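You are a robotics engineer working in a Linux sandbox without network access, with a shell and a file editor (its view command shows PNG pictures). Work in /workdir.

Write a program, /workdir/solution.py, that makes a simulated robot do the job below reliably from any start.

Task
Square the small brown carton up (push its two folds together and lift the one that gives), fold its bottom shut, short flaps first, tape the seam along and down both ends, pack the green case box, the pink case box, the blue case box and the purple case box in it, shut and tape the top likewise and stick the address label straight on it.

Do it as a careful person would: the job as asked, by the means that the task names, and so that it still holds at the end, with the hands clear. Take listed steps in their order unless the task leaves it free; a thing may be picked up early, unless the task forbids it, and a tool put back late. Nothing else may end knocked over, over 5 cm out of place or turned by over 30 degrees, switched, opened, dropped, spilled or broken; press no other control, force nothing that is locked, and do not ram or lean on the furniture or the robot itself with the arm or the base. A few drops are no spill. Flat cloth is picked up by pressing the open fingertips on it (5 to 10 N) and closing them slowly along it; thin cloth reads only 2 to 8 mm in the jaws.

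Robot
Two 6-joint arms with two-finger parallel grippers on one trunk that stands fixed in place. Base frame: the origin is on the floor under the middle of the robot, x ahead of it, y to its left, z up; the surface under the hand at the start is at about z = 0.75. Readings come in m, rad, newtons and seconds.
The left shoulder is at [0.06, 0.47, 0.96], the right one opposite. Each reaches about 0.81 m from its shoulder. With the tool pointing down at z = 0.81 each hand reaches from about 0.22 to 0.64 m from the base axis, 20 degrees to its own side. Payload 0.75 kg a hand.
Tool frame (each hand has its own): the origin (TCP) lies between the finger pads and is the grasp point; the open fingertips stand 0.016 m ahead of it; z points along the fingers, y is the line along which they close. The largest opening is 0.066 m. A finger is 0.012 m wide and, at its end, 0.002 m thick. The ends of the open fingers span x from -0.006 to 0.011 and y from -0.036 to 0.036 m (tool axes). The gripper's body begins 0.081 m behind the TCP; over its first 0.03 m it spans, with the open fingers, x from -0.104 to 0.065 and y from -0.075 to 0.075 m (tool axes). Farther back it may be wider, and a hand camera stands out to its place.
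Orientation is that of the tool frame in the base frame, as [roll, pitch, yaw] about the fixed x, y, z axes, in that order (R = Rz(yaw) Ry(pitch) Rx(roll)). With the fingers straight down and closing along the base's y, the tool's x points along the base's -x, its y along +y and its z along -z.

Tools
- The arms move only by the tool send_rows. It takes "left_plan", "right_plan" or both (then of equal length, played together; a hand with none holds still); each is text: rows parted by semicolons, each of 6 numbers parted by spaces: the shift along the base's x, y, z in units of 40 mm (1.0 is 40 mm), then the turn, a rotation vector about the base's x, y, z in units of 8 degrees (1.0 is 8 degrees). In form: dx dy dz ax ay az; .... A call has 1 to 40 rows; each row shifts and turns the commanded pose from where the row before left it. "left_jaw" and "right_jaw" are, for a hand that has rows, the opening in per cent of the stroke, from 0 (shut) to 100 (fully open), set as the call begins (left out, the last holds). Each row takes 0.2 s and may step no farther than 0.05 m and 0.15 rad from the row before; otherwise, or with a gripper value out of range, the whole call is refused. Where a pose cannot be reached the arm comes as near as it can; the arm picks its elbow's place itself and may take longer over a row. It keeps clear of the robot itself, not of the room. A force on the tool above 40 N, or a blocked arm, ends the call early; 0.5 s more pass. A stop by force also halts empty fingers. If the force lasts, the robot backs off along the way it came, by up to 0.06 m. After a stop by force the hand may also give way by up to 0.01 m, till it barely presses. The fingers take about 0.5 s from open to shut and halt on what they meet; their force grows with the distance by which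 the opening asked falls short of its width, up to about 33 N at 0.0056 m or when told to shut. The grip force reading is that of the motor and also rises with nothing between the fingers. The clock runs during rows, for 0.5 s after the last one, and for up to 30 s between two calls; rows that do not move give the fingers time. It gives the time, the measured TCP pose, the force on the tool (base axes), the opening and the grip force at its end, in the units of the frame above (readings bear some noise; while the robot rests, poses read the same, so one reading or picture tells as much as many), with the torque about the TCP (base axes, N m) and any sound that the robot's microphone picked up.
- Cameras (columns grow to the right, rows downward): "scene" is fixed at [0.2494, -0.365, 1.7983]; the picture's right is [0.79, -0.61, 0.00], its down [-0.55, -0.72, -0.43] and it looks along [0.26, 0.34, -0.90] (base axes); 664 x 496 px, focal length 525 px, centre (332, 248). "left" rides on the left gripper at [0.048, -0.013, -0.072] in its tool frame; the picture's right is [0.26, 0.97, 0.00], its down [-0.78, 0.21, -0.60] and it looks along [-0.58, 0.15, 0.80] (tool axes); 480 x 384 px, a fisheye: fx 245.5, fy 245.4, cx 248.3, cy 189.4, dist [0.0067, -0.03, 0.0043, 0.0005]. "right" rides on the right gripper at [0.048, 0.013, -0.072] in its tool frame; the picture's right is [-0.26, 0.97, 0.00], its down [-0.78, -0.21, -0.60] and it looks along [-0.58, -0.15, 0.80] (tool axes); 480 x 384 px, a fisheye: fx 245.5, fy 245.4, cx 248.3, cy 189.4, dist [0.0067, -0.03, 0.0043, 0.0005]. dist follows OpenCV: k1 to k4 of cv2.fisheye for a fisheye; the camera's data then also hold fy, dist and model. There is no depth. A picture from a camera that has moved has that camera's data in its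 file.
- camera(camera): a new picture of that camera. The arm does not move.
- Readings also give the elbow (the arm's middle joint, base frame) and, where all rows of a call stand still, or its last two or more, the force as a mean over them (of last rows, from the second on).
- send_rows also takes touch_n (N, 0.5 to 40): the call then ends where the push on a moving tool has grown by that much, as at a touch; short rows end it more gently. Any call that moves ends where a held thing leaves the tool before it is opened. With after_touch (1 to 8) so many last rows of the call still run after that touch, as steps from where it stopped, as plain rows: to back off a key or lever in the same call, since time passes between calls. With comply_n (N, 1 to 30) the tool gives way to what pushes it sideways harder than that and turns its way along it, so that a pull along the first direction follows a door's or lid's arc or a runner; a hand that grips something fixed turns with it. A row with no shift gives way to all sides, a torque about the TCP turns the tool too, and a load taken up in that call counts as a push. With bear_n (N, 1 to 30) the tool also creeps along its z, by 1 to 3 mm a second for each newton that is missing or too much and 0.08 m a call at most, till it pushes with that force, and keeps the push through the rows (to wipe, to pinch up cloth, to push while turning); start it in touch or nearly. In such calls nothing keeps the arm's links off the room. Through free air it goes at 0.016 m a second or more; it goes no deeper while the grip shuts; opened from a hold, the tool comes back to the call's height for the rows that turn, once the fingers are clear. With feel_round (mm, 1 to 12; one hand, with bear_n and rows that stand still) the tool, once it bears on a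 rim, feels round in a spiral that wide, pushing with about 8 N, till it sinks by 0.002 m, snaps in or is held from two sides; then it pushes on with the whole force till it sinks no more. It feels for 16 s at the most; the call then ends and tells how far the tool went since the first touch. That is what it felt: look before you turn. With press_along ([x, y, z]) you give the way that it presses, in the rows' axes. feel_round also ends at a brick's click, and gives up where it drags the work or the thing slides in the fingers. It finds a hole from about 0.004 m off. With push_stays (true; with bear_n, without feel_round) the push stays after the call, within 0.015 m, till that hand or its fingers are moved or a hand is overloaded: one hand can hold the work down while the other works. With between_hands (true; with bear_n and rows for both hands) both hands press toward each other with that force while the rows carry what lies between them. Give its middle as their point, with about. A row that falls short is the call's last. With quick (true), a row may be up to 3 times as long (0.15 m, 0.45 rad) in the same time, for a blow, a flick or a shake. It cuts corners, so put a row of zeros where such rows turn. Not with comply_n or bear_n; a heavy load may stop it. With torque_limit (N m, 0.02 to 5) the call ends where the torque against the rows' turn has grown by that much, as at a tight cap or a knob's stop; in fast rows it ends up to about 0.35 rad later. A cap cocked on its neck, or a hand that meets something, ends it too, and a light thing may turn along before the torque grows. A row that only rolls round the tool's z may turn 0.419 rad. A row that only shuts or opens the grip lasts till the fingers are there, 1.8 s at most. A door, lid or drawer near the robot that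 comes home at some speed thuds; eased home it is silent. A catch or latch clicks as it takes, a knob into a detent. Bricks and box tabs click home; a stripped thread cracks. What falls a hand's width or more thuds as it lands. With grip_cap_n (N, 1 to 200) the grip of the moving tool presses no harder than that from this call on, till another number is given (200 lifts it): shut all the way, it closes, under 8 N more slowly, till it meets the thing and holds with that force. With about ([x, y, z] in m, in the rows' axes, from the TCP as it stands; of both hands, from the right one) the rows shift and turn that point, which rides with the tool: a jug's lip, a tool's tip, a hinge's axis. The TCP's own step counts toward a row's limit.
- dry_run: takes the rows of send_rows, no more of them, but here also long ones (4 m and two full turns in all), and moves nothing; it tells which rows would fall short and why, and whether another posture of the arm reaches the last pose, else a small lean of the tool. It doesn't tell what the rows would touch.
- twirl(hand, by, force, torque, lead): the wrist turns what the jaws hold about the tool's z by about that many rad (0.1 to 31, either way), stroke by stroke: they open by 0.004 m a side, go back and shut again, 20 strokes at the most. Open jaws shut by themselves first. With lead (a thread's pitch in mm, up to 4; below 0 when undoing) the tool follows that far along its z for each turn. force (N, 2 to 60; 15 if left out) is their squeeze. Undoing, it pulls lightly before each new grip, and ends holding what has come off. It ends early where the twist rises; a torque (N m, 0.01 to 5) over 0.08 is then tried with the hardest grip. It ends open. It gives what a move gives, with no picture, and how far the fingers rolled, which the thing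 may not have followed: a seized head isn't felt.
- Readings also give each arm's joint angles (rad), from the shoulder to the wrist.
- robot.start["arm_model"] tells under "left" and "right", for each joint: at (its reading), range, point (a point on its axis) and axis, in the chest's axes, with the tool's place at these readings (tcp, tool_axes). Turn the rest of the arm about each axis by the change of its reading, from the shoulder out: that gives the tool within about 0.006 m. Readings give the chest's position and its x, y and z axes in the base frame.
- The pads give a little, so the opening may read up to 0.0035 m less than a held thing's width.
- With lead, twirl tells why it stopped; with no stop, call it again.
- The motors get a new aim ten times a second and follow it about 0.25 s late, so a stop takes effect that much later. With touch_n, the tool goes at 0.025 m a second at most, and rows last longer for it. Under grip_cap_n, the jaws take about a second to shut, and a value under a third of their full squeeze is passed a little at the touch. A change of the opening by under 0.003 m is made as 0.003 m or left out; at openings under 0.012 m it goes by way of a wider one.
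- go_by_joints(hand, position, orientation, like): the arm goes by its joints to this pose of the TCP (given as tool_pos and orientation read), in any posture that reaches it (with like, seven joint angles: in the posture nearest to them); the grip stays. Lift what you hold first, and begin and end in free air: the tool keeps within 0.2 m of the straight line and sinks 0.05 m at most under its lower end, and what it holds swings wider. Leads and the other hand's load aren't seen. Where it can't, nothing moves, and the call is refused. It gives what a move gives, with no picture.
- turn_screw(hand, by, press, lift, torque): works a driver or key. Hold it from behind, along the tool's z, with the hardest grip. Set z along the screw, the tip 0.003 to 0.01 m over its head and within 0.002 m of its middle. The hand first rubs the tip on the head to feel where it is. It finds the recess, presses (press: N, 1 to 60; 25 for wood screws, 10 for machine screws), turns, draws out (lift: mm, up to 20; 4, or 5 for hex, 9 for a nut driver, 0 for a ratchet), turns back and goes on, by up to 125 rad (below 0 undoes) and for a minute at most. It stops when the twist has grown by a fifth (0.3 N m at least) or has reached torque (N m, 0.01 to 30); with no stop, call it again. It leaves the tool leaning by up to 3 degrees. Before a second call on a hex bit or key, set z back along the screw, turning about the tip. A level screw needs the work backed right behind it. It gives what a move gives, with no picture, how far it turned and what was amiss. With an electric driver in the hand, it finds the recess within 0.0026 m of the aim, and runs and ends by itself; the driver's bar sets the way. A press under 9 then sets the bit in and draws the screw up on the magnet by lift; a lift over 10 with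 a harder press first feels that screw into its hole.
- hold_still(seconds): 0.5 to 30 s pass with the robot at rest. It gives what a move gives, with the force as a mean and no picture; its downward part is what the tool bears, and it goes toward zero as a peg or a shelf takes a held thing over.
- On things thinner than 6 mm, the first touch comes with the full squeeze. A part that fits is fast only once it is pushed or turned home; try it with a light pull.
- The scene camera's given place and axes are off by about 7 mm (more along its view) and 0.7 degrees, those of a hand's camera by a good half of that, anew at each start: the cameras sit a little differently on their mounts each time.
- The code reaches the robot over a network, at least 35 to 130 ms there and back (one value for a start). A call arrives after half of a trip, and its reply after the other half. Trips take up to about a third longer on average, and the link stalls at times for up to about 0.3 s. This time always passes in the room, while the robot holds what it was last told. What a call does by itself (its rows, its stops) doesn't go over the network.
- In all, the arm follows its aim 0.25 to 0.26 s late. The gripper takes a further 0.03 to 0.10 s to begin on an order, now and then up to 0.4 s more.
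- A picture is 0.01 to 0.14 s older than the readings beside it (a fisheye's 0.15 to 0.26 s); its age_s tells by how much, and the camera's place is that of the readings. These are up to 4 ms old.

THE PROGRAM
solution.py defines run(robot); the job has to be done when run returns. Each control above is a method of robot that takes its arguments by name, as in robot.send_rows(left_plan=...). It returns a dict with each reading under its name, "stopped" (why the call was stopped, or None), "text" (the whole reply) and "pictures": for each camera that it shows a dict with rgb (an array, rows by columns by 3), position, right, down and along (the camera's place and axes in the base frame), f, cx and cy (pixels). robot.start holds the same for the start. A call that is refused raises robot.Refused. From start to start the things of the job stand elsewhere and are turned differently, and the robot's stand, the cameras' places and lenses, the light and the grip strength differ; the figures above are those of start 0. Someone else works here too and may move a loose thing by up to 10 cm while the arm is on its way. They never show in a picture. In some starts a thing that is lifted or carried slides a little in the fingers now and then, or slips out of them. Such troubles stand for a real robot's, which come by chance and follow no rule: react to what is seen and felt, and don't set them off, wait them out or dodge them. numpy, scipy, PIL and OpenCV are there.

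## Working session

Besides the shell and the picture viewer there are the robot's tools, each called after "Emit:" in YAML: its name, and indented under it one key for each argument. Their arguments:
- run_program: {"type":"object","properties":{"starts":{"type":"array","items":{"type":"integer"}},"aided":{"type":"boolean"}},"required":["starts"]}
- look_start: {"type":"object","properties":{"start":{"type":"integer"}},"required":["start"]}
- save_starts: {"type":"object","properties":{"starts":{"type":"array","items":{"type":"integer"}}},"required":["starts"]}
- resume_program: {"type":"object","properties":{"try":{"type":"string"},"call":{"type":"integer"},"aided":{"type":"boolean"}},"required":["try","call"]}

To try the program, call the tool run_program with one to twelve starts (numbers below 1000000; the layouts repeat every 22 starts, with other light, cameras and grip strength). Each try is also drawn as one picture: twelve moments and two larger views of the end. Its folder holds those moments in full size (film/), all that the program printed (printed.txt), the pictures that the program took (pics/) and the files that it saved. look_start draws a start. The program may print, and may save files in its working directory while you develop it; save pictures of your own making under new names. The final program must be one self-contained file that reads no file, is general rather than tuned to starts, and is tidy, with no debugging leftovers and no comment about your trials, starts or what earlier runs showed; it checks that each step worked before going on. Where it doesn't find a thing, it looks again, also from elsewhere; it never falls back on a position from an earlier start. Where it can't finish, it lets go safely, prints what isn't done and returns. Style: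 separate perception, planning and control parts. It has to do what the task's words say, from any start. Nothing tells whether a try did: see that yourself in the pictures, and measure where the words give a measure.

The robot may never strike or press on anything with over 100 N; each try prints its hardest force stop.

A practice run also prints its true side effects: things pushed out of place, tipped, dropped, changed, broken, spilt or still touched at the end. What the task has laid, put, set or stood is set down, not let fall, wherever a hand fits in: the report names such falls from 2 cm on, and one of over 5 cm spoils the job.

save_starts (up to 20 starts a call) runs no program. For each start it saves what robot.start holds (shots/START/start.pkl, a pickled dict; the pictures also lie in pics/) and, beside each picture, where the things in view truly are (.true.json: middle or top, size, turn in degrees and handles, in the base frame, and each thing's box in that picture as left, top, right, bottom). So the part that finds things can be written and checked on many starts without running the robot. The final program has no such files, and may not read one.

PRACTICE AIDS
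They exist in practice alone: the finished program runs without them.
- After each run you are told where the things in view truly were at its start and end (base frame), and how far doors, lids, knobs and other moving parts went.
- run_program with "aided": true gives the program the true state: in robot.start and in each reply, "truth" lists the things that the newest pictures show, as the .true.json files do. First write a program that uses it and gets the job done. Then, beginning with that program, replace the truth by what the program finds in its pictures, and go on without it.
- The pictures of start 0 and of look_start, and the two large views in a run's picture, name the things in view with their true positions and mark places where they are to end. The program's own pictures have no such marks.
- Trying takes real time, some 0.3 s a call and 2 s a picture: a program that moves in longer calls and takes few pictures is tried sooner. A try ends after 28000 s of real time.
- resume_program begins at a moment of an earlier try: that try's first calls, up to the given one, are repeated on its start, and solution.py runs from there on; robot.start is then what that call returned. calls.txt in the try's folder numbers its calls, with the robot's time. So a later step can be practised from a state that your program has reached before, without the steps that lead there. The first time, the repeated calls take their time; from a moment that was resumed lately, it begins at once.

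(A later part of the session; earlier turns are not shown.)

```bash
cd /workdir && cat final/j_taping.py final/k_label.py final/y_job.py; cat tools/dev.py
```

```text
# ======================================================================================
# The steps: taping
# ======================================================================================

GUN_WEIGHT = 3.5
SETTLED_TILT = 52
ROLLER = 0.0115
WALL = END + ROLLER
DEPTH, LEAST_DEPTH = 0.044, 0.032
LOW_ROLLER = 0.837
NOD = 0.0027
SIGHTED_DOUBT = (0.002, 0.001, 0.002, 1, 3, 1)


def gun_grip(tilt):
    """The tool's pose in the gun's frame. It grips deep and from behind, so that the handle's tail bears on the hand."""
    axes = frame([sin(tilt), 0, -cos(tilt)], -Y)
    return np.array([-0.19, GUN_HANDLE[1], 0]) + axes[:, 2] * 0.0106, axes


class Taping(Skill):
    """Works the tape gun with the right hand."""

    def __init__(self, body, scout):
        super().__init__(body, scout)
        self.gun_place = self.gripped_at = None
        self.line = self.steer = 0.0
        self.taped, self.sealed = set(), set()

    def _gun_at(self, along, height, slope, aside=0.0):
        """The tool's pose with the roller there, measured from the middle of the top, and the handle raised by `slope`."""
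        carton = self.carton
        forward = -carton.along * cos(slope) - Z * sin(slope)
        axes = np.column_stack([forward, np.cross(carton.near, forward), carton.near])
        return self.holding('right', (carton.at(along, aside, TOP + height), axes))

    def _ready(self):
        return self._gun_at(-END - 0.07, 0.03, 68)

    def _at_gun(self, tilt, skew):
        """The tool's poses over the lying gun's handle and on it."""
        place, axes = compose(rigid_pose(self.gun_place), gun_grip(tilt))
        return [(place + Z * height, rz(skew) @ axes) for height in (0.055, 0.025, 0)]

    @staticmethod
    def _raised(q):
        """The arm swung up from the shoulder: near the gun's place the wrist is too straight for a plain lift."""
        return q - np.radians([0, 19, 0, 0, 0, 0])

    def take_gun(self):
        body, arm = self.body, self.arms['right']
        options = [(abs(tilt - 41) / 10 + abs(skew) / 6, tilt, skew) for tilt in (33, 37, 41, 43) for skew in (0, -3, 3, -6, 6)]
        for _ in range(4):
            self.gun_place = self.world['gun']
            grip = body.approach('right', self._at_gun, options, 0.05, -0.005, without=['gun'])
            if not self.scout.sees('gun', LYING_DOUBT, 'right', 'scene'):
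                self.scout.locate('gun')
            elif norm(self.world['gun'][:2] - self.gun_place[:2]) < 0.015 and abs(self.world['gun'][3] - self.gun_place[3]) < 6:
                break
        else:
            raise Trouble('the tape gun is not where it lay')
        self.gun_place = self.world['gun']
        for pose in self._at_gun(*grip)[1:]:
            body.move(0.03, right=pose)
            body.settle('right', within=0.002, tries=2)
        body.move(jaws={'right': 0}, grip=200, rest=1.0)
        if not 0.016 < arm.gap < 0.027:
            raise Trouble('the tape gun was not gripped')
        arm.load = Load('gun', inverse(gun_grip(SETTLED_TILT)), GUN, GUN_BALLS, GUN_WEIGHT)
        self.world.forget('gun')
        self.scout.lying.discard('gun')
        self.gripped_at = arm.goal
        arm.load.rest = self._raised(arm.goal)
        body.move(0.04, right=arm.load.rest, rest=2)
        self.check_load('right')

    def _hold_flaps(self):
        """The left fingertips press both long flaps shut near the left end."""
        body = self.body

        def make(height, pitch, force=0):
            return (*with_tip(self.carton.at(0.088, 0, TOP + height), pointing(-self.carton.along, pitch)), -Z * force)

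        body.approach('left', lambda: [make(0.075, 38), make(0, 26)], [(0,)], WIDE, without=['carton'])
        self.confirm()
        body.move(left=make(0.055, 38))
        body.settle('left')
        body.move(0.03, left=[make(0.035, 36, 3), make(0.015, 32, 8), make(0.004, 26, 20)])
        self.world.expect('carton', self.carton.but(upper=90).numbers, FOLDED_DOUBT)
        self.scout.sees('carton', carton_doubt(place=0.004, yaw=2, long=3), 'scene')

    def _hold_side(self):
        """The left fingertips press the carton down at its far side, clear of the gun."""
        def make(yaw, pitch, height=0.03, force=0):
            carton = self.carton
            axes = pointing(rz(yaw) @ carton.near, pitch)
            return [(*with_tip(carton.at(-0.01, -0.058, TOP + height), axes), -Z * force)]

        options = [(abs(yaw) / 30 + abs(pitch - 30) / 20, yaw, pitch) for yaw in (0, 15, 30, 45) for pitch in (25, 32, 40)]
        chosen = self.body.approach('left', make, options, 0)
        self.body.move(left=make(*chosen, 0.012))
        self.body.settle('left')
        self.body.move(0.03, left=make(*chosen, 0.004, 18))

    def _lift_left(self):
        arm = self.arms['left']
        self.body.move(0.04, left=[(*arm.wanted, np.zeros(3)), shifted(arm.wanted, Z * 0.055)])

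    def _aim(self, camera):
        """Takes up where the gun is: the right camera shows how it lies in the fingers, and the other one
        where that puts the roller against the carton."""
        seen = self.check_load('right')
        if not self.check_load('right', camera, SIGHTED_DOUBT if seen else HELD_DOUBT, self.carton.shape) and not seen:
            raise Trouble('the tape gun is not to be seen in the hand')

    def _roll(self, *steps, speed=0.025):
        """Each step: the roller's place along and over the top, the handle's slope, and the push inward and down.
        The gun nods in the fingers under the push. After each step the roller is steered back to its line.
        Gives the sounds: tape rips as it pays out and snaps as it parts."""
        carton, arm = self.carton, self.arms['right']
        self.body.listen()
        for a, height, slope, inward, down in steps:
            push, across = carton.along * inward - Z * down, carton.along * sin(slope) - Z * cos(slope)
            pose = shifted(self._gun_at(a, height, slope, self.line + self.steer), across * NOD * (push @ across))
            self.body.move(speed, 20, right=(*pose, push))
            off = (compose(arm.pose, arm.load.pose)[0] - carton.middle) @ carton.near - self.line
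            self.steer = np.clip(self.steer - 0.6 * off, -0.015, 0.015)
        return self.body.listen()

    def _up_first_wall(self):
        """Starts the strip halfway down the right end wall; where it does not take, tries again a little aside."""
        body = self.body
        for self.line in (0, 0.007, -0.007):
            body.travel('right', nearest('right', self._ready(), np.zeros(6)))
            self._aim('left')
            body.move(right=[self._gun_at(-WALL - 0.04, -DEPTH, 80), self._gun_at(-WALL - 0.012, -DEPTH, 84, self.line)])
            body.settle('right')
            self.steer = 0.0
            self._roll((-WALL, -DEPTH, 84, 2.5, 0), (-WALL, -DEPTH, 84, 5, 0))
            if 'rip' in self._roll((-WALL, -0.03, 83, 5, 0), (-WALL, -0.015, 80, 5, 0), (-WALL, -0.003, 77, 4.5, 0)):
                return
            self._roll((-WALL - 0.015, -0.005, 77, 0, 0), (-WALL - 0.05, 0.02, 70, 0, 0))
        raise Trouble('the tape does not take')

    def _along_seam(self):
        """Tells whether the tape ran all the way. Once it holds the flaps, the left hand moves out of its way."""
        heard = [self._roll((-WALL, 0.005, 74, 4, 0), (-WALL + 0.004, 0.02, 68, 2.5, 0), (-END + 0.008, 0.02, 64, 1, 0),
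                            (-END + 0.012, ROLLER, 62, 1, 7), (-0.085, ROLLER, 60, 1, 7), (-0.055, ROLLER, 58, 1, 7), speed=0.04)]
        self._lift_left()
        self.body.move(left=shifted(self.arms['left'].wanted, -self.carton.near * 0.14 + self.carton.along * 0.02))
        self._hold_side()
        heard += [self._roll((a, ROLLER, slope, 1, 7), speed=0.05) for a, slope in ((-0.02, 54), (0.03, 46), (0.08, 36), (0.112, 26))]
        return all('rip' in sounds and 'snap' not in sounds for sounds in heard)

    def _down_second_wall(self):
        """Swings wide of the edge, where the roller would catch between the flaps. Tells whether the tape ran."""
        self._roll((WALL - 0.005, ROLLER, 20, 0, 5), (WALL + 0.012, 0.012, 15, 0, 1), (WALL + 0.022, 0, 12, 0, 0))
        self._aim('scene')
        self.line = self.steer = 0.0

        def down(height, gap, push):
            """The handle rises as far as it must to keep the hand over the robot's base."""
            return WALL + gap, height, max(10, 10 + 220 * (LOW_ROLLER - self.carton.middle[2] - TOP - height)), -push, push / 5

        heard = self._roll(down(-0.018, 0.018, 0), down(-0.018, 0, 3), down(-0.018, 0, 5))
        lower = self._roll(down(-0.030, 0, 5), down(-0.040, 0, 5), down(-0.050, 0, 5))
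        self._roll(down(-0.050, 0.012, 0))
        return 'rip' in lower and 'snap' not in heard + lower

    def tape(self, end):
        """Rolls the tape up the right end wall, along the seam and down the left end wall, and pulls it off."""
        self.scout.park('right')
        self._hold_flaps()
        self._up_first_wall()
        whole = [self._along_seam(), self._down_second_wall()]
        self._roll((WALL + 0.06, -0.02, 25, 0, 0), (WALL + 0.115, 0.04, 36, 0, 0), speed=0.05)
        self._lift_left()
        self.scout.park('left')
        if all(whole):
            self.taped.add(end)

    def put_gun(self):
        """Lays the gun down where it was taken from."""
        body, arm = self.body, self.arms['right']
        self.scout.park('right')
        self.check_load('right')
        fingers = inverse(arm.load.pose)[0]
        down = shifted(fk('right', self.gripped_at), rigid_pose(self.gun_place)[1] @ (fingers - gun_grip(SETTLED_TILT)[0]))
        body.move(0.04, right=nearest('right', shifted(down, Z * 0.01), self.gripped_at))
        body.settle('right', within=0.003, tries=2)
        arm.load = None
        body.move(0.02, right=down, rest=0.4)
        body.move(jaws={'right': 0.05}, rest=0.8)
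        body.move(right=shifted(down, Z * 0.025))
        body.move(right=(arm.goal + self._raised(arm.goal)) / 2)
        self.world.expect('gun', self.gun_place, LYING_DOUBT)
        self.scout.lying.add('gun')
        self.scout.park('right')

    def _measure(self, hand):
        """Looks at that hand's end of the carton, from one side after another. Gives how far the tape reaches down
        there and how much of the seam it is seen to cover."""
        face = END_FLAP[hand]
        for roll, swing in itertools.product((0, 30, -30), (30, 15, 45)):
            spot = self.carton.hinges[face]
            if self.scout.look_from(hand, *spot[:2], 0.25, heading(self.carton.out[face]) - swing, 36, roll, spot[2]):
                depth = tape_on(self.scout.view, self.carton, face)
                if depth is not None:
                    return depth, tape_on(self.scout.view, self.carton, 'top') or 0
        raise Trouble('the tape is not to be seen')

    def inspect(self, end):
        """Makes sure that the gun lies in its place, and looks the strip over; where it falls short, another is laid."""
        self.scout.locate('gun')
        self.scout.locate('carton', self.doubt)
        from_above = tape_on(self.scout.view, self.carton, 'top') or 0
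        depths, shares = zip(*[self._measure(hand) for hand in HANDS])
        print('tape', np.round(depths, 3), np.round([from_above, *shares], 2))
        self.scout.park(*HANDS)
        (self.sealed.add if min(depths) >= LEAST_DEPTH and max(from_above, *shares) > 0.9 else self.taped.discard)(end)

# ======================================================================================
# The steps: the address label
# ======================================================================================

PINCH_DEPTH = 0.013
LABEL_ASIDE = 0.042
LABEL_BALLS = np.array([[x, y, -0.5 * (x + 0.05), 0.02] for x in (-0.03, 0, 0.03) for y in (-0.02, 0.02)])


def label_grip(pitch, roll, skew):
    """The tool's pose in the label's frame: one finger over and one under the end that overhangs the feeder."""
    return with_tip((PINCH_DEPTH - LABEL[0] / 2, 0, 0), pointing(rz(skew) @ X, pitch, roll))


class Labelling(Skill):
    """Peels the label off its feeder with the left hand and sticks it on the carton."""

    stuck = False

    def _to_label(self, *grip):
        place, axes = compose(rigid_pose(self.world['feeder']), (LABEL_ON_FEEDER, np.eye(3)))
        pinch = compose((place, axes), label_grip(*grip))
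        return [backed(pinch, 0.07), backed(pinch, 0.03), pinch,
                *[shifted(pinch, axes @ [-back, 0, up]) for back, up in ((0.01, 0.012), (0.05, 0.04), (0.10, 0.085))]]

    def take(self):
        body, arm = self.body, self.arms['left']
        self.scout.examine(self.doubt)
        options = [(abs(skew) / 10, 22, roll, skew) for roll in (90, -90) for skew in range(-45, 31, 5)]
        grip = body.approach('left', self._to_label, options, 0.03, without=['feeder'])
        self.scout.sees('feeder', LYING_DOUBT / 2, 'left', 'scene')
        poses = self._to_label(*grip)
        body.move(left=poses[1])
        body.settle('left')
        body.move(0.03, left=poses[2])
        body.settle('left')
        body.move(jaws={'left': 0}, grip=200, rest=0.8)
        arm.load = Load('label', inverse(label_grip(*grip)), None, LABEL_BALLS, 0)
        for pose in poses[3:]:
            body.move(0.03, left=pose)

    def _laying(self, height, back=0.0):
        """The left hand with the pinched end so high over its place. While the drooping far end rests
        on the carton, the pinched end comes down along an arc about it."""
        carton, free = self.carton, LABEL[0] - PINCH_DEPTH
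        ahead = free - math.sqrt(free ** 2 - min(height, 0.055) ** 2)
        return self.holding('left', (carton.at(back - ahead, LABEL_ASIDE, TOP + height), rz(carton.yaw - 90)))

    def _dab(self, along, height, yaw, pitch, force=0.0):
        """The two open right fingertips side by side over the label."""
        carton = self.carton
        return (*with_tip(carton.at(along, LABEL_ASIDE, TOP + height), pointing(rz(yaw) @ carton.along, pitch)), -Z * force)

    def stick(self):
        body = self.body
        spots = (-0.042, -0.014, 0.014, 0.042)
        body.approach('left', lambda: [self._laying(height) for height in (0.11, 0.055, 0.012)], [(0,)], without=['carton'])
        options = [(abs(yaw) / 20 + abs(pitch - 62) / 10, yaw, pitch) for yaw in (0, 15, 30) for pitch in (55, 62, 70)]
        lean = body.approach('right', lambda *lean: [self._dab(-0.13, 0.06, *lean), *[self._dab(a, 0.01, *lean) for a in spots]],
                             options, 0.048, without=['carton', 'left'])
        self.confirm()
        body.move(left=self._laying(0.075))
        body.settle('left')
        body.move(0.02, left=[self._laying(height) for height in (0.055, 0.04, 0.025, 0.012)])
        body.settle('left', tries=1)

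        def press(along):
            body.move(0.04, right=[self._dab(along, 0.016, *lean), self._dab(along, 0.003, *lean, 8)], rest=0.6)

        body.move(right=self._dab(spots[0], 0.025, *lean))
        body.settle('right', tries=2)
        press(spots[0])
        away = [self._laying(0.012, 0.03), self._laying(0.03, 0.07)]
        self.arms['left'].load, self.stuck = None, True
        body.move(jaws={'left': 0.014}, rest=0.6)
        body.move(0.02, left=away)
        self.scout.park('left')
        for before, along in zip(spots, spots[1:]):
            body.move(0.04, right=self._dab(before, 0.016, *lean))
            press(along)
        body.move(0.04, right=self._dab(spots[-1], 0.05, *lean))
        self.scout.park('right')

# ======================================================================================
# The job
# ======================================================================================

MOST_TRIES = 10


class Job:
    """Chooses each step from how things stand, so that a step that went wrong is simply chosen again."""

    def __init__(self, robot):
        self.world = World()
        self.body = Body(robot, self.world)
        self.scout = Scout(self.body)
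        self.boxes, self.erecting, self.folding, self.taping, self.labelling = [
            kind(self.body, self.scout) for kind in (Boxes, Erecting, Folding, Taping, Labelling)]
        self.tries, self.upset = collections.Counter(), False

    def _opening(self, carton):
        if carton.shear > -45:
            return 'stand', self.erecting.stand_up
        if near := self.boxes.in_way(0.56):
            return 'clear ' + near[0], lambda: self.boxes.clear_away(near)
        if self.tries['flat'] < 4 and self.erecting.better_place():
            return 'flat', self.erecting.place_flat
        if far := self.boxes.in_way():
            return 'clear ' + far[0], lambda: self.boxes.clear_away(far)
        return 'square', self.erecting.square

    def _at(self, station, name, step):
        """The step, unless the carton has first to be brought to the station."""
        if self.erecting.stands_at(station):
            return name, step
        return 'slide to ' + name, lambda: self.erecting.slide(station)

    def _closing(self, carton, end):
        if carton.upper[[LEFT, RIGHT]].min() < 60:
            return self._at(FOLDING_STATION, end + ' short', lambda: self.folding.short_flaps(137 if end == 'bottom' else 124))
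        if carton.upper[NEAR] < 26:
            return self._at(FOLDING_STATION, end + ' fork', self.folding.bend_near_flap)
        if carton.upper[[NEAR, FAR]].min() < 44:
            return self._at(FOLDING_STATION, end + ' long', self.folding.long_flaps)
        if self.body.arms['right'].load is None:
            return self._at(TAPING_STATION, end + ' gun', self.taping.take_gun)
        return end + ' tape', lambda: self.taping.tape(end)

    def next_step(self):
        """The name and the action of what is to be done now, or None when the job is done."""
        if self.upset:
            return 'recover', self.recover
        if not self.scout.surveyed:
            return 'survey', self.scout.survey
        carton, arms = Carton(self.world['carton']), self.body.arms
        if carton.roll:
            return self._opening(carton)
        end = 'top' if carton.lower.min() > 45 else 'bottom'
        if arms['right'].load is not None and end in self.taping.taped:
            return end + ' back', self.taping.put_gun
        if astray := self.boxes.in_way():
            return 'clear ' + astray[0], lambda: self.boxes.clear_away(astray)
        for colour in COLOURS:
            if end == 'top' and colour not in self.boxes.packed:
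                return self._at(PACKING_STATION, colour, lambda: self.boxes.pack(colour))
        if end not in self.taping.taped:
            return self._closing(carton, end)
        if end not in self.taping.sealed:
            return end + ' inspect', lambda: self.taping.inspect(end)
        if end == 'bottom':
            return self._at(PACKING_STATION, 'flip', self.erecting.turn_over)
        if arms['left'].load is not None:
            return 'label', self.labelling.stick
        if not self.labelling.stuck:
            return self._at(TAPING_STATION, 'peel', self.labelling.take)
        return None

    def recover(self):
        """Takes the hands off what they touch, and finds out how things stand."""
        for hand in HANDS:
            self.boxes.back_off(hand)
        self.boxes.set_down_held()
        self.scout.take_stock()
        self.upset = False

    def attempt(self, name, step):
        self.tries[name] += 1
        try:
            step()
        except (Trouble, self.body.robot.Refused) as trouble:
            print(f'Trouble at "{name}": {trouble}')
            self.upset = True

    def work(self):
        while step := self.next_step():
            if self.tries[step[0]] >= MOST_TRIES * (3 if step[0] == 'recover' else 1):
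                print('Not done:', step[0])
                return
            self.attempt(*step)
        self.scout.park(*HANDS)


def run(robot):
    Job(robot).work()

# ---------------- development hooks ----------------
import pickle as _pk, os as _os, glob as _gl, traceback as _tb, time as _tm, io as _io
np.set_printoptions(precision=3,suppress=True,linewidth=200)
_print=print
def print(*a,**k):
    t=' '.join(map(str,a))
    if DEV.get('mock'): return _print(t)
    open('log.txt','a').write(t+'\n')
    if DEV.get('loud') or t.startswith(('FAILED','Trouble','Not done','END')): _print(t[:260])
class _Proxy:
    def __init__(s,r,n): s.r=r; s.n=n; s.start=r.start; s.Refused=r.Refused; s.truth={}; s.fresh=[]; s.last=r.start; s.pics=0
    def __getattr__(s,k):
        f=getattr(s.r,k)
        def call(**a):
            s.n+=1; r=f(**a)
            if 'time_s' in r: s.last=r
            if r.get('truth') is not None and k=='camera':
                t=r['truth']; s.fresh=t['things'] if isinstance(t,dict) else t; s.truth.update({x['name']:x for x in s.fresh})
            if r.get('stopped'): print('  #%d STOP %s'%(s.n,str(r['stopped'])[:90]))
            if r.get('heard') and DEV.get('heard',1): print('  #%d heard %s'%(s.n,r['heard']))
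            return r
        return call
class _P(_pk.Pickler):
    def persistent_id(s,o):
        if isinstance(o,_Proxy): return 'robot'
        if isinstance(o,View): return 'none'
        if isinstance(o,type) and globals().get(o.__name__) is o: return 'class '+o.__name__
class _U(_pk.Unpickler):
    def persistent_load(s,k): return s.robot if k=='robot' else None if k=='none' else globals()[k[6:]]
def true_carton(fresh):
    T={t['name'][19:]:t for t in fresh if 'carton' in t['name']}; A=[];B=[]
    for n,t in T.items():
        if n.endswith('flap') and 'pivot' in t:
            s,e=n.split()[:2]; e=1 if e=='top' else -1
            A.append({'front':(0,-.085,.0505*e),'back':(0,.085,.0505*e),'left':(.12,0,.047*e),'right':(-.12,0,.047*e)}[s]); B.append(t['pivot'])
    th=[T[k]['now'] for k in ('left wall','right wall') if k in T]+[180-T[k]['now'] for k in ('back wall',) if k in T]
    fl=lambda e:' '.join('%.0f'%T[k]['now'] if k in T else '?' for k in ['%s %s flap'%(s,e) for s in ('left','front','right','back')])
    o='th %s bot %s top %s'%(th[:1],fl('bottom'),fl('top'))
    if len(A)>2 and th:
        A=np.array(A); A[:,0]-=A[:,1]*cos(th[0]); A[:,1]*=sin(th[0]); B=np.array(B); R=Rotation.align_vectors(B-B.mean(0),A-A.mean(0))[0].as_matrix(); c=B.mean(0)-R@A.mean(0)
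        o='%s yaw %.1f t %s '%(np.round(c*1e3).astype(int),math.degrees(math.atan2(-R[0,0],R[1,0])),np.round(R[:,2],2))+o
    elif '' in T: o='front %s yaw %s tilt %s '%(T['']['centre'],T['']['yaw']+90,T['']['tilt'])+(o if th else '')
    return o
def report(job,tag='',shoot=True,things=True):
    p=job.body.robot; w=job.world
    if DEV.get('mock'): return
    if shoot: p.camera(camera='scene')
    if 'carton' in w:
        c=Carton(w['carton']); print('   %s est %s yaw %.1f roll %.0f sh %.1f up %s'%(tag,np.round(c.middle*1e3).astype(int),c.yaw,c.roll,c.shear,np.round(c.upper).astype(int)))
    if p.fresh:
        print('   %s tru %s'%(tag,true_carton(p.fresh)))
        T={t['name']:t for t in p.fresh}; o=[]
        for n in COLOURS:
            t=T.get(n+' case box')
            if t and n in w: e=w[n][:3]-t['centre']; o.append('%s %.0f %.0f %.0f'%(n[:2],*e[:2]*1e3,wrap(w[n][3]-t['yaw'],180)))
        if things and o: print('   box err',' | '.join(o))
def where(job,tag=''):
    b=job.body; o='   #%d %s'%(b.robot.n,tag); I=lambda v:' '.join('%d'%round(x) for x in v)
    for h,a in b.arms.items():
        if np.abs(a.goal-PARKED[h]).max()>0.01: o+=' |%s tip %s e(%s) F(%s) g%.1f'%(h[0].upper(),I(tip_of(a.pose)*1e3),I((tip_of(a.pose)-tip_of(a.wanted))*1e3),I(b.robot.last[h+'_contact_force']),a.gap*1e3)
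    print(o)
def _wrap_moves(job):
    if not DEV.get('trace'): return
    for fn in ('move','settle'):
        def make(f,fn):
            def g(self,*a,**k):
                import sys; fr=sys._getframe(1)
                try: return f(self,*a,**k)
                finally:
                    if job.tracing and fr.f_code.co_name not in ('travel','look_from'):
                        where(job,'%s:%d%s'%(fr.f_code.co_name,fr.f_lineno,fn[0]*(fn!='move')))
                        if DEV.get('truths') and fn=='move' and not DEV.get('mock'):
                            self.robot.camera(camera=DEV['truths'] if DEV['truths']!=1 else 'scene'); t=true_carton(self.robot.fresh)
                            if t!=getattr(job,'_t',''): print('        ',t)
                            job._t=t
            return g
        setattr(Body,fn,make(getattr(Body,fn),fn))
def _wrap_looks(job):
    f=Scout.look
    def g(self,camera,sought=None):
        v=f(self,camera,sought)
        if DEV.get('looks') or any(x is False and (camera=='scene' or n in (sought,'carton')) for n,x in v.items()): print('   #%d look %s'%(self.body.robot.n,camera),' '.join(n[:3]+{True:'+',False:'!',None:'?'}[x] for n,x in v.items() if DEV.get('looks') or x is False))
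        if DEV.get('keep',1) and self.view is not None:
            _pk.dump(({**self.world.__dict__,'rim':None},self.view.given,self.view.fix,camera,{h:a.reading for h,a in self.body.arms.items()}),open('look%03d.pkl'%self.body.robot.n,'wb'))
            img=np.ascontiguousarray(self.view.rgb[...,::-1]); sh=Shape.joined([self.world.shape(n) for n in self.world.things]); e=Edges(self.view,sh,self.view.fix)
            if len(e.panel):
                for p in self.view.project(e.points(sh)): cv2.circle(img,tuple(np.round(p*8).astype(int)),6,(0,0,255),-1,cv2.LINE_AA,3)
            cv2.imwrite('look%03d.jpg'%self.body.robot.n,img)
        return v
    Scout.look=g
def upgrade(job):
    w=job.world; job.boxes.packed=list(getattr(job.boxes,'packed',()))
    if w.wall==NEAREST_WALL: w.wall=(w['gun'] if 'gun' in w else job.taping.gun_place)[1]-WALL_BEYOND_GUN
    for c in COLOURS:
        if c in w and len(w.things[c][0])==6: w.things[c]=(np.r_[w.things[c][0],.054],w.things[c][1])
    job.taping.taped=set(getattr(job.taping,'taped',())); job.taping.sealed=set(getattr(job.taping,'sealed',()))
    l=job.body.arms['right'].load
    if l is not None and l.name=='gun': l.shape=GUN; l.rest=Taping._raised(job.taping.gripped_at)
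class _End(BaseException): pass
def run(robot):
    proxy=_Proxy(robot,0); job=Job(proxy)
    if DEV.get('resume'):
        u=_U(open(DEV['resume'],'rb')); u.robot=proxy; proxy.n,name,state=u.load()
        for k,v in state.items():
            if k not in ('attempt','tracing'):
                if k in job.__dict__ and hasattr(v,'__dict__'): v.__dict__.update({a:b for a,b in job.__dict__[k].__dict__.items() if a not in v.__dict__})
                job.__dict__[k]=v
        upgrade(job)
        if DEV.get('fresh',1): job.tries.clear()
    job.tracing=False; _wrap_moves(job); _wrap_looks(job); plain=Job.attempt; seen=collections.Counter()
    if 'dev_setup' in globals(): dev_setup(job)
    def attempt(self,name,step):
        key=name.replace(' ','_'); job.tracing=any(k==key or k==name.split()[-1]==name.replace('top ','').replace('bottom ','') for k in DEV.get('trace') or ()); t0=_tm.process_time()
        if 'dev_'+key in globals(): step=lambda:globals()['dev_'+key](job)
        def told():
            try: step()
            except Exception as e:
                tb=_tb.extract_tb(e.__traceback__); at=' < '.join('%s:%d'%(f.name,f.lineno) for f in tb[:0:-1][:4])
                if not isinstance(e,(Trouble,proxy.Refused)) or DEV.get('mock'): print('FAILED',name,'#%d'%proxy.n,repr(e),at); raise _End
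                print('   at #%d'%proxy.n,at); where(job); job.tracing=False; report(job,things=0); job.troubles=getattr(job,'troubles',0)+1
                if job.troubles>DEV.get('troubles',5): print('FAILED',name,'#%d'%proxy.n,repr(e)); raise _End
                raise
        plain(self,name,told); seen[key]+=1; tag=key+str(seen[key])*(seen[key]>1)
        if not DEV.get('mock'):
            job.tracing=False
            if not job.upset: report(job,things=DEV.get('boxes',0))
            _P(open('ck_%s.pkl'%tag,'wb')).dump((proxy.n,name,{k:v for k,v in job.__dict__.items() if k!='troubles'}))
            print('== %s #%d t%.0f'%(tag,proxy.n,proxy.last['time_s']))
        if DEV.get('until') in (tag,key.split('_')[-1]*(not key.startswith('slide'))): raise _End
    Job.attempt=attempt
    try: job.work(); DEV.get('mock') or print('END #%d t%.0f'%(proxy.n,proxy.last['time_s']))
    except _End: pass
    return job
```

```bash
cd /workdir && ls exp | tail -20; cat tools/hyp.py tools/pc.py tools/C.py tools/ed.py; grep -h "^==" runs/094_start4/log.txt | tr '\n' ' '; grep -c "look .*car!" runs/094_start*/log.txt
```

```text
e33.py
e34.py
e35.py
e36.py
e37.py
e4.py
e5.py
e6.py
e7.py
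e8.py
e9.py
gt.py
snap.py
x1.py
x2.py
x3.py
x4.py
x5.py
x6.py
x7.py
import os; os.environ['OMP_NUM_THREADS']='1'
exec(open('/workdir/tools/C.py').read())
def pic_before(run,n,c='scene'):
    d=glob.glob('/workdir/runs/%s*'%run)[0]; cam=[int(l.split()[0]) for l in open(d+'/calls.txt') if l.split()[0].isdigit() and 'camera' in l]
    pics=sorted([f for f in glob.glob(d+'/pics/*.png') if not os.path.basename(f).startswith('000')],key=lambda f:int(os.path.basename(f).split('_')[0])); cam=cam[-len(pics):]
    return [f for k,f in zip(cam,pics) if k<=n and c in os.path.basename(f)][-1]
def call_of(run,tag): return int(re.search(r'== %s #(\d+)'%tag,open(glob.glob('/workdir/runs/%s*/log.txt'%run)[0]).read())[1])
"""pc.py RUN cols scale call... : pictures nearest to those call numbers -> view/a.png"""
import sys,glob,os,cv2,numpy as np
d=glob.glob('/workdir/runs/%s*'%sys.argv[1])[0]; cols=int(sys.argv[2]); sc=float(sys.argv[3])
cam=[int(l.split()[0]) for l in open(d+'/calls.txt') if l.split()[0].isdigit() and 'camera' in l]
pics=sorted([f for f in glob.glob(d+'/pics/*.png') if not os.path.basename(f).startswith('000')],key=lambda f:int(os.path.basename(f).split('_')[0]))
cam=cam[-len(pics):]; ims=[]
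for n in sys.argv[4:]:
    k=int(np.argmin(np.abs(np.array(cam)-int(n)))); im=cv2.resize(cv2.imread(pics[k]),None,fx=sc,fy=sc,interpolation=cv2.INTER_AREA if sc<1 else cv2.INTER_CUBIC); cv2.putText(im,str(cam[k]),(4,14),0,.5,(0,0,255),1); ims.append(im)
h=max(i.shape[0] for i in ims); w=max(i.shape[1] for i in ims); ims=[np.pad(i,((0,h-i.shape[0]),(0,w-i.shape[1]),(0,0))) for i in ims]
ims+=[ims[0]*0]*(-len(ims)%cols); cv2.imwrite('/workdir/view/a.png',np.vstack([np.hstack(ims[i:i+cols]) for i in range(0,len(ims),cols)]))
exec(open('/workdir/tools/F.py').read())
import types
DEV={}
exec(open('/workdir/tools/dev.py').read().replace("def print(","def print_("))
def ck(run,tag):
    u=_U(open(glob.glob('/workdir/runs/%s*/ck_%s.pkl'%(run,tag))[0],'rb')); u.robot=None; j=types.SimpleNamespace(**u.load()[2]); j.world.__dict__.setdefault('wall',-.65); return j
def handview(w,path):
    """view and joints for a saved hand picture"""
    p=loadpic(path); cam='left' if 'left' in path else 'right'
    A=np.column_stack([p['right'],p['down'],p['along']]); M=np.array([[0.26,0.97,0],[-0.78,0.21,-0.6],[-0.58,0.15,0.8]]).T*1.0
    if cam=='right': M=np.array([[-0.26,0.97,0],[-0.78,-0.21,-0.6],[-0.58,-0.15,0.8]]).T
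    u,_,vt=np.linalg.svd(A@M.T); R=u@vt; at=np.array(p['position'])-R@[0.048,-0.013*SIDE[cam],-0.072]
    q=min(ik(cam,(at,R)),key=lambda q:abs(q[3])); return w.view(cam,p,q),fk(cam,q+w.offsets(cam))
import glob
def sub(f,a,b,n=1):
    f=glob.glob('/workdir/final/%s_*.py'%f)[0] if len(f)==1 else f
    s=open(f).read(); assert s.count(a)==n,(f,a,s.count(a)); open(f,'w').write(s.replace(a,b))
def cut(f,a,b,new):
    """replaces from a up to (not including) b"""
    f=glob.glob('/workdir/final/%s_*.py'%f)[0] if len(f)==1 else f
    s=open(f).read(); assert s.count(a)==1,(f,a,s.count(a)); i=s.index(a); j=s.index(b,i+len(a)) if b else len(s); open(f,'w').write(s[:i]+new+s[j:])
== survey #39 t52 == clear #89 t135 == flat #100 t158 == fetch #132 t215 == square #154 t274 == stand #165 t306 == bottom_short #190 t366 == bottom_fork #216 t420 == bottom_long #235 t474 == slide_to_bottom_gun #269 t528 == bottom_gun #279 t550 == bottom_tape #336 t637 == bottom_back #348 t669 == bottom_inspect #359 t688 == slide_to_flip #389 t746 == flip #417 t806 == green #436 t844 == pink #456 t883 == blue #476 t919 == purple #499 t961 == slide_to_top_short #525 t1011 == top_short #551 t1066 == top_fork #576 t1120 == top_long #596 t1174 == slide_to_top_gun #628 t1227 == top_gun #638 t1248 == top_tape #696 t1337 == top_back #708 t1369 == top_inspect #719 t1388 == peel #739 t1417 == label #762 t1466 runs/094_start4/log.txt:0
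runs/094_start5/log.txt:0
runs/094_start6/log.txt:0
runs/094_start7/log.txt:0
runs/094_start8/log.txt:1
runs/094_start9/log.txt:0
```

```bash
cd /workdir && tail -30 runs/094_start4/log.txt; ls runs/094_start4/pics | tail -12
```

```text
  #656 heard rip
  #657 heard rip
  #662 heard rip
  #663 heard rip
  #664 heard rip
  #672 heard rip
  #673 heard rip, rip
  #674 heard rip
  #675 heard rip
  #684 heard rip
  #686 heard rip
  #688 heard rip
  #691 heard snap
    est [ 433 -159  804] yaw 53.9 roll 0 sh 2.1 up [90 90 90 90]
    tru [ 437 -155  802] yaw 54.6 t [ 0. -0.  1.] th [87.8] bot 90 ? ? ? top 90 90 ? 90
== top_tape #696 t1337
    est [ 433 -159  804] yaw 53.9 roll 0 sh 2.1 up [90 90 90 90]
    tru front [0.485, -0.083, 0.802] yaw 55.0 tilt 90 
== top_back #708 t1369
tape [0.084 0.084] [1. 1. 0.]
    est [ 432 -159  804] yaw 53.9 roll 0 sh 2.2 up [90 89 90 90]
    tru front [0.485, -0.083, 0.802] yaw 55.0 tilt 90 
== top_inspect #719 t1388
    est [ 433 -159  804] yaw 53.9 roll 0 sh 2.2 up [90 89 90 90]
    tru [ 438 -156  802] yaw 54.6 t [0. 0. 1.] th [87.8] bot ? ? ? ? top 90 90 90 90
== peel #739 t1417
    est [ 433 -159  804] yaw 53.9 roll 0 sh 2.2 up [90 89 90 90]
    tru front [0.485, -0.082, 0.802] yaw 55.0 tilt 90 
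== label #762 t1466
END #762 t1466
758_right.json
758_right.png
762_left.json
762_left.png
763_scene.json
763_scene.png
771_scene.json
771_scene.png
774_scene.json
774_scene.png
794_scene.json
794_scene.png
```

```bash
cd /workdir && python3 - <<'E'
import cv2,numpy as np
d='runs/094_start4/pics/'
ims=[cv2.imread(d+f) for f in ('763_scene.png','771_scene.png','774_scene.png','794_scene.png')]
l=cv2.imread(d+'762_left.png'); l=cv2.resize(l,(620,496))
ims=[cv2.resize(i[60:400,120:600],(664,470)) for i in ims]
l=cv2.resize(l,(664,470))
cv2.imwrite('view/a.png',np.vstack([np.hstack([l,ims[1]]),np.hstack(ims[2:])]))
E
```

```text
(no output)
```

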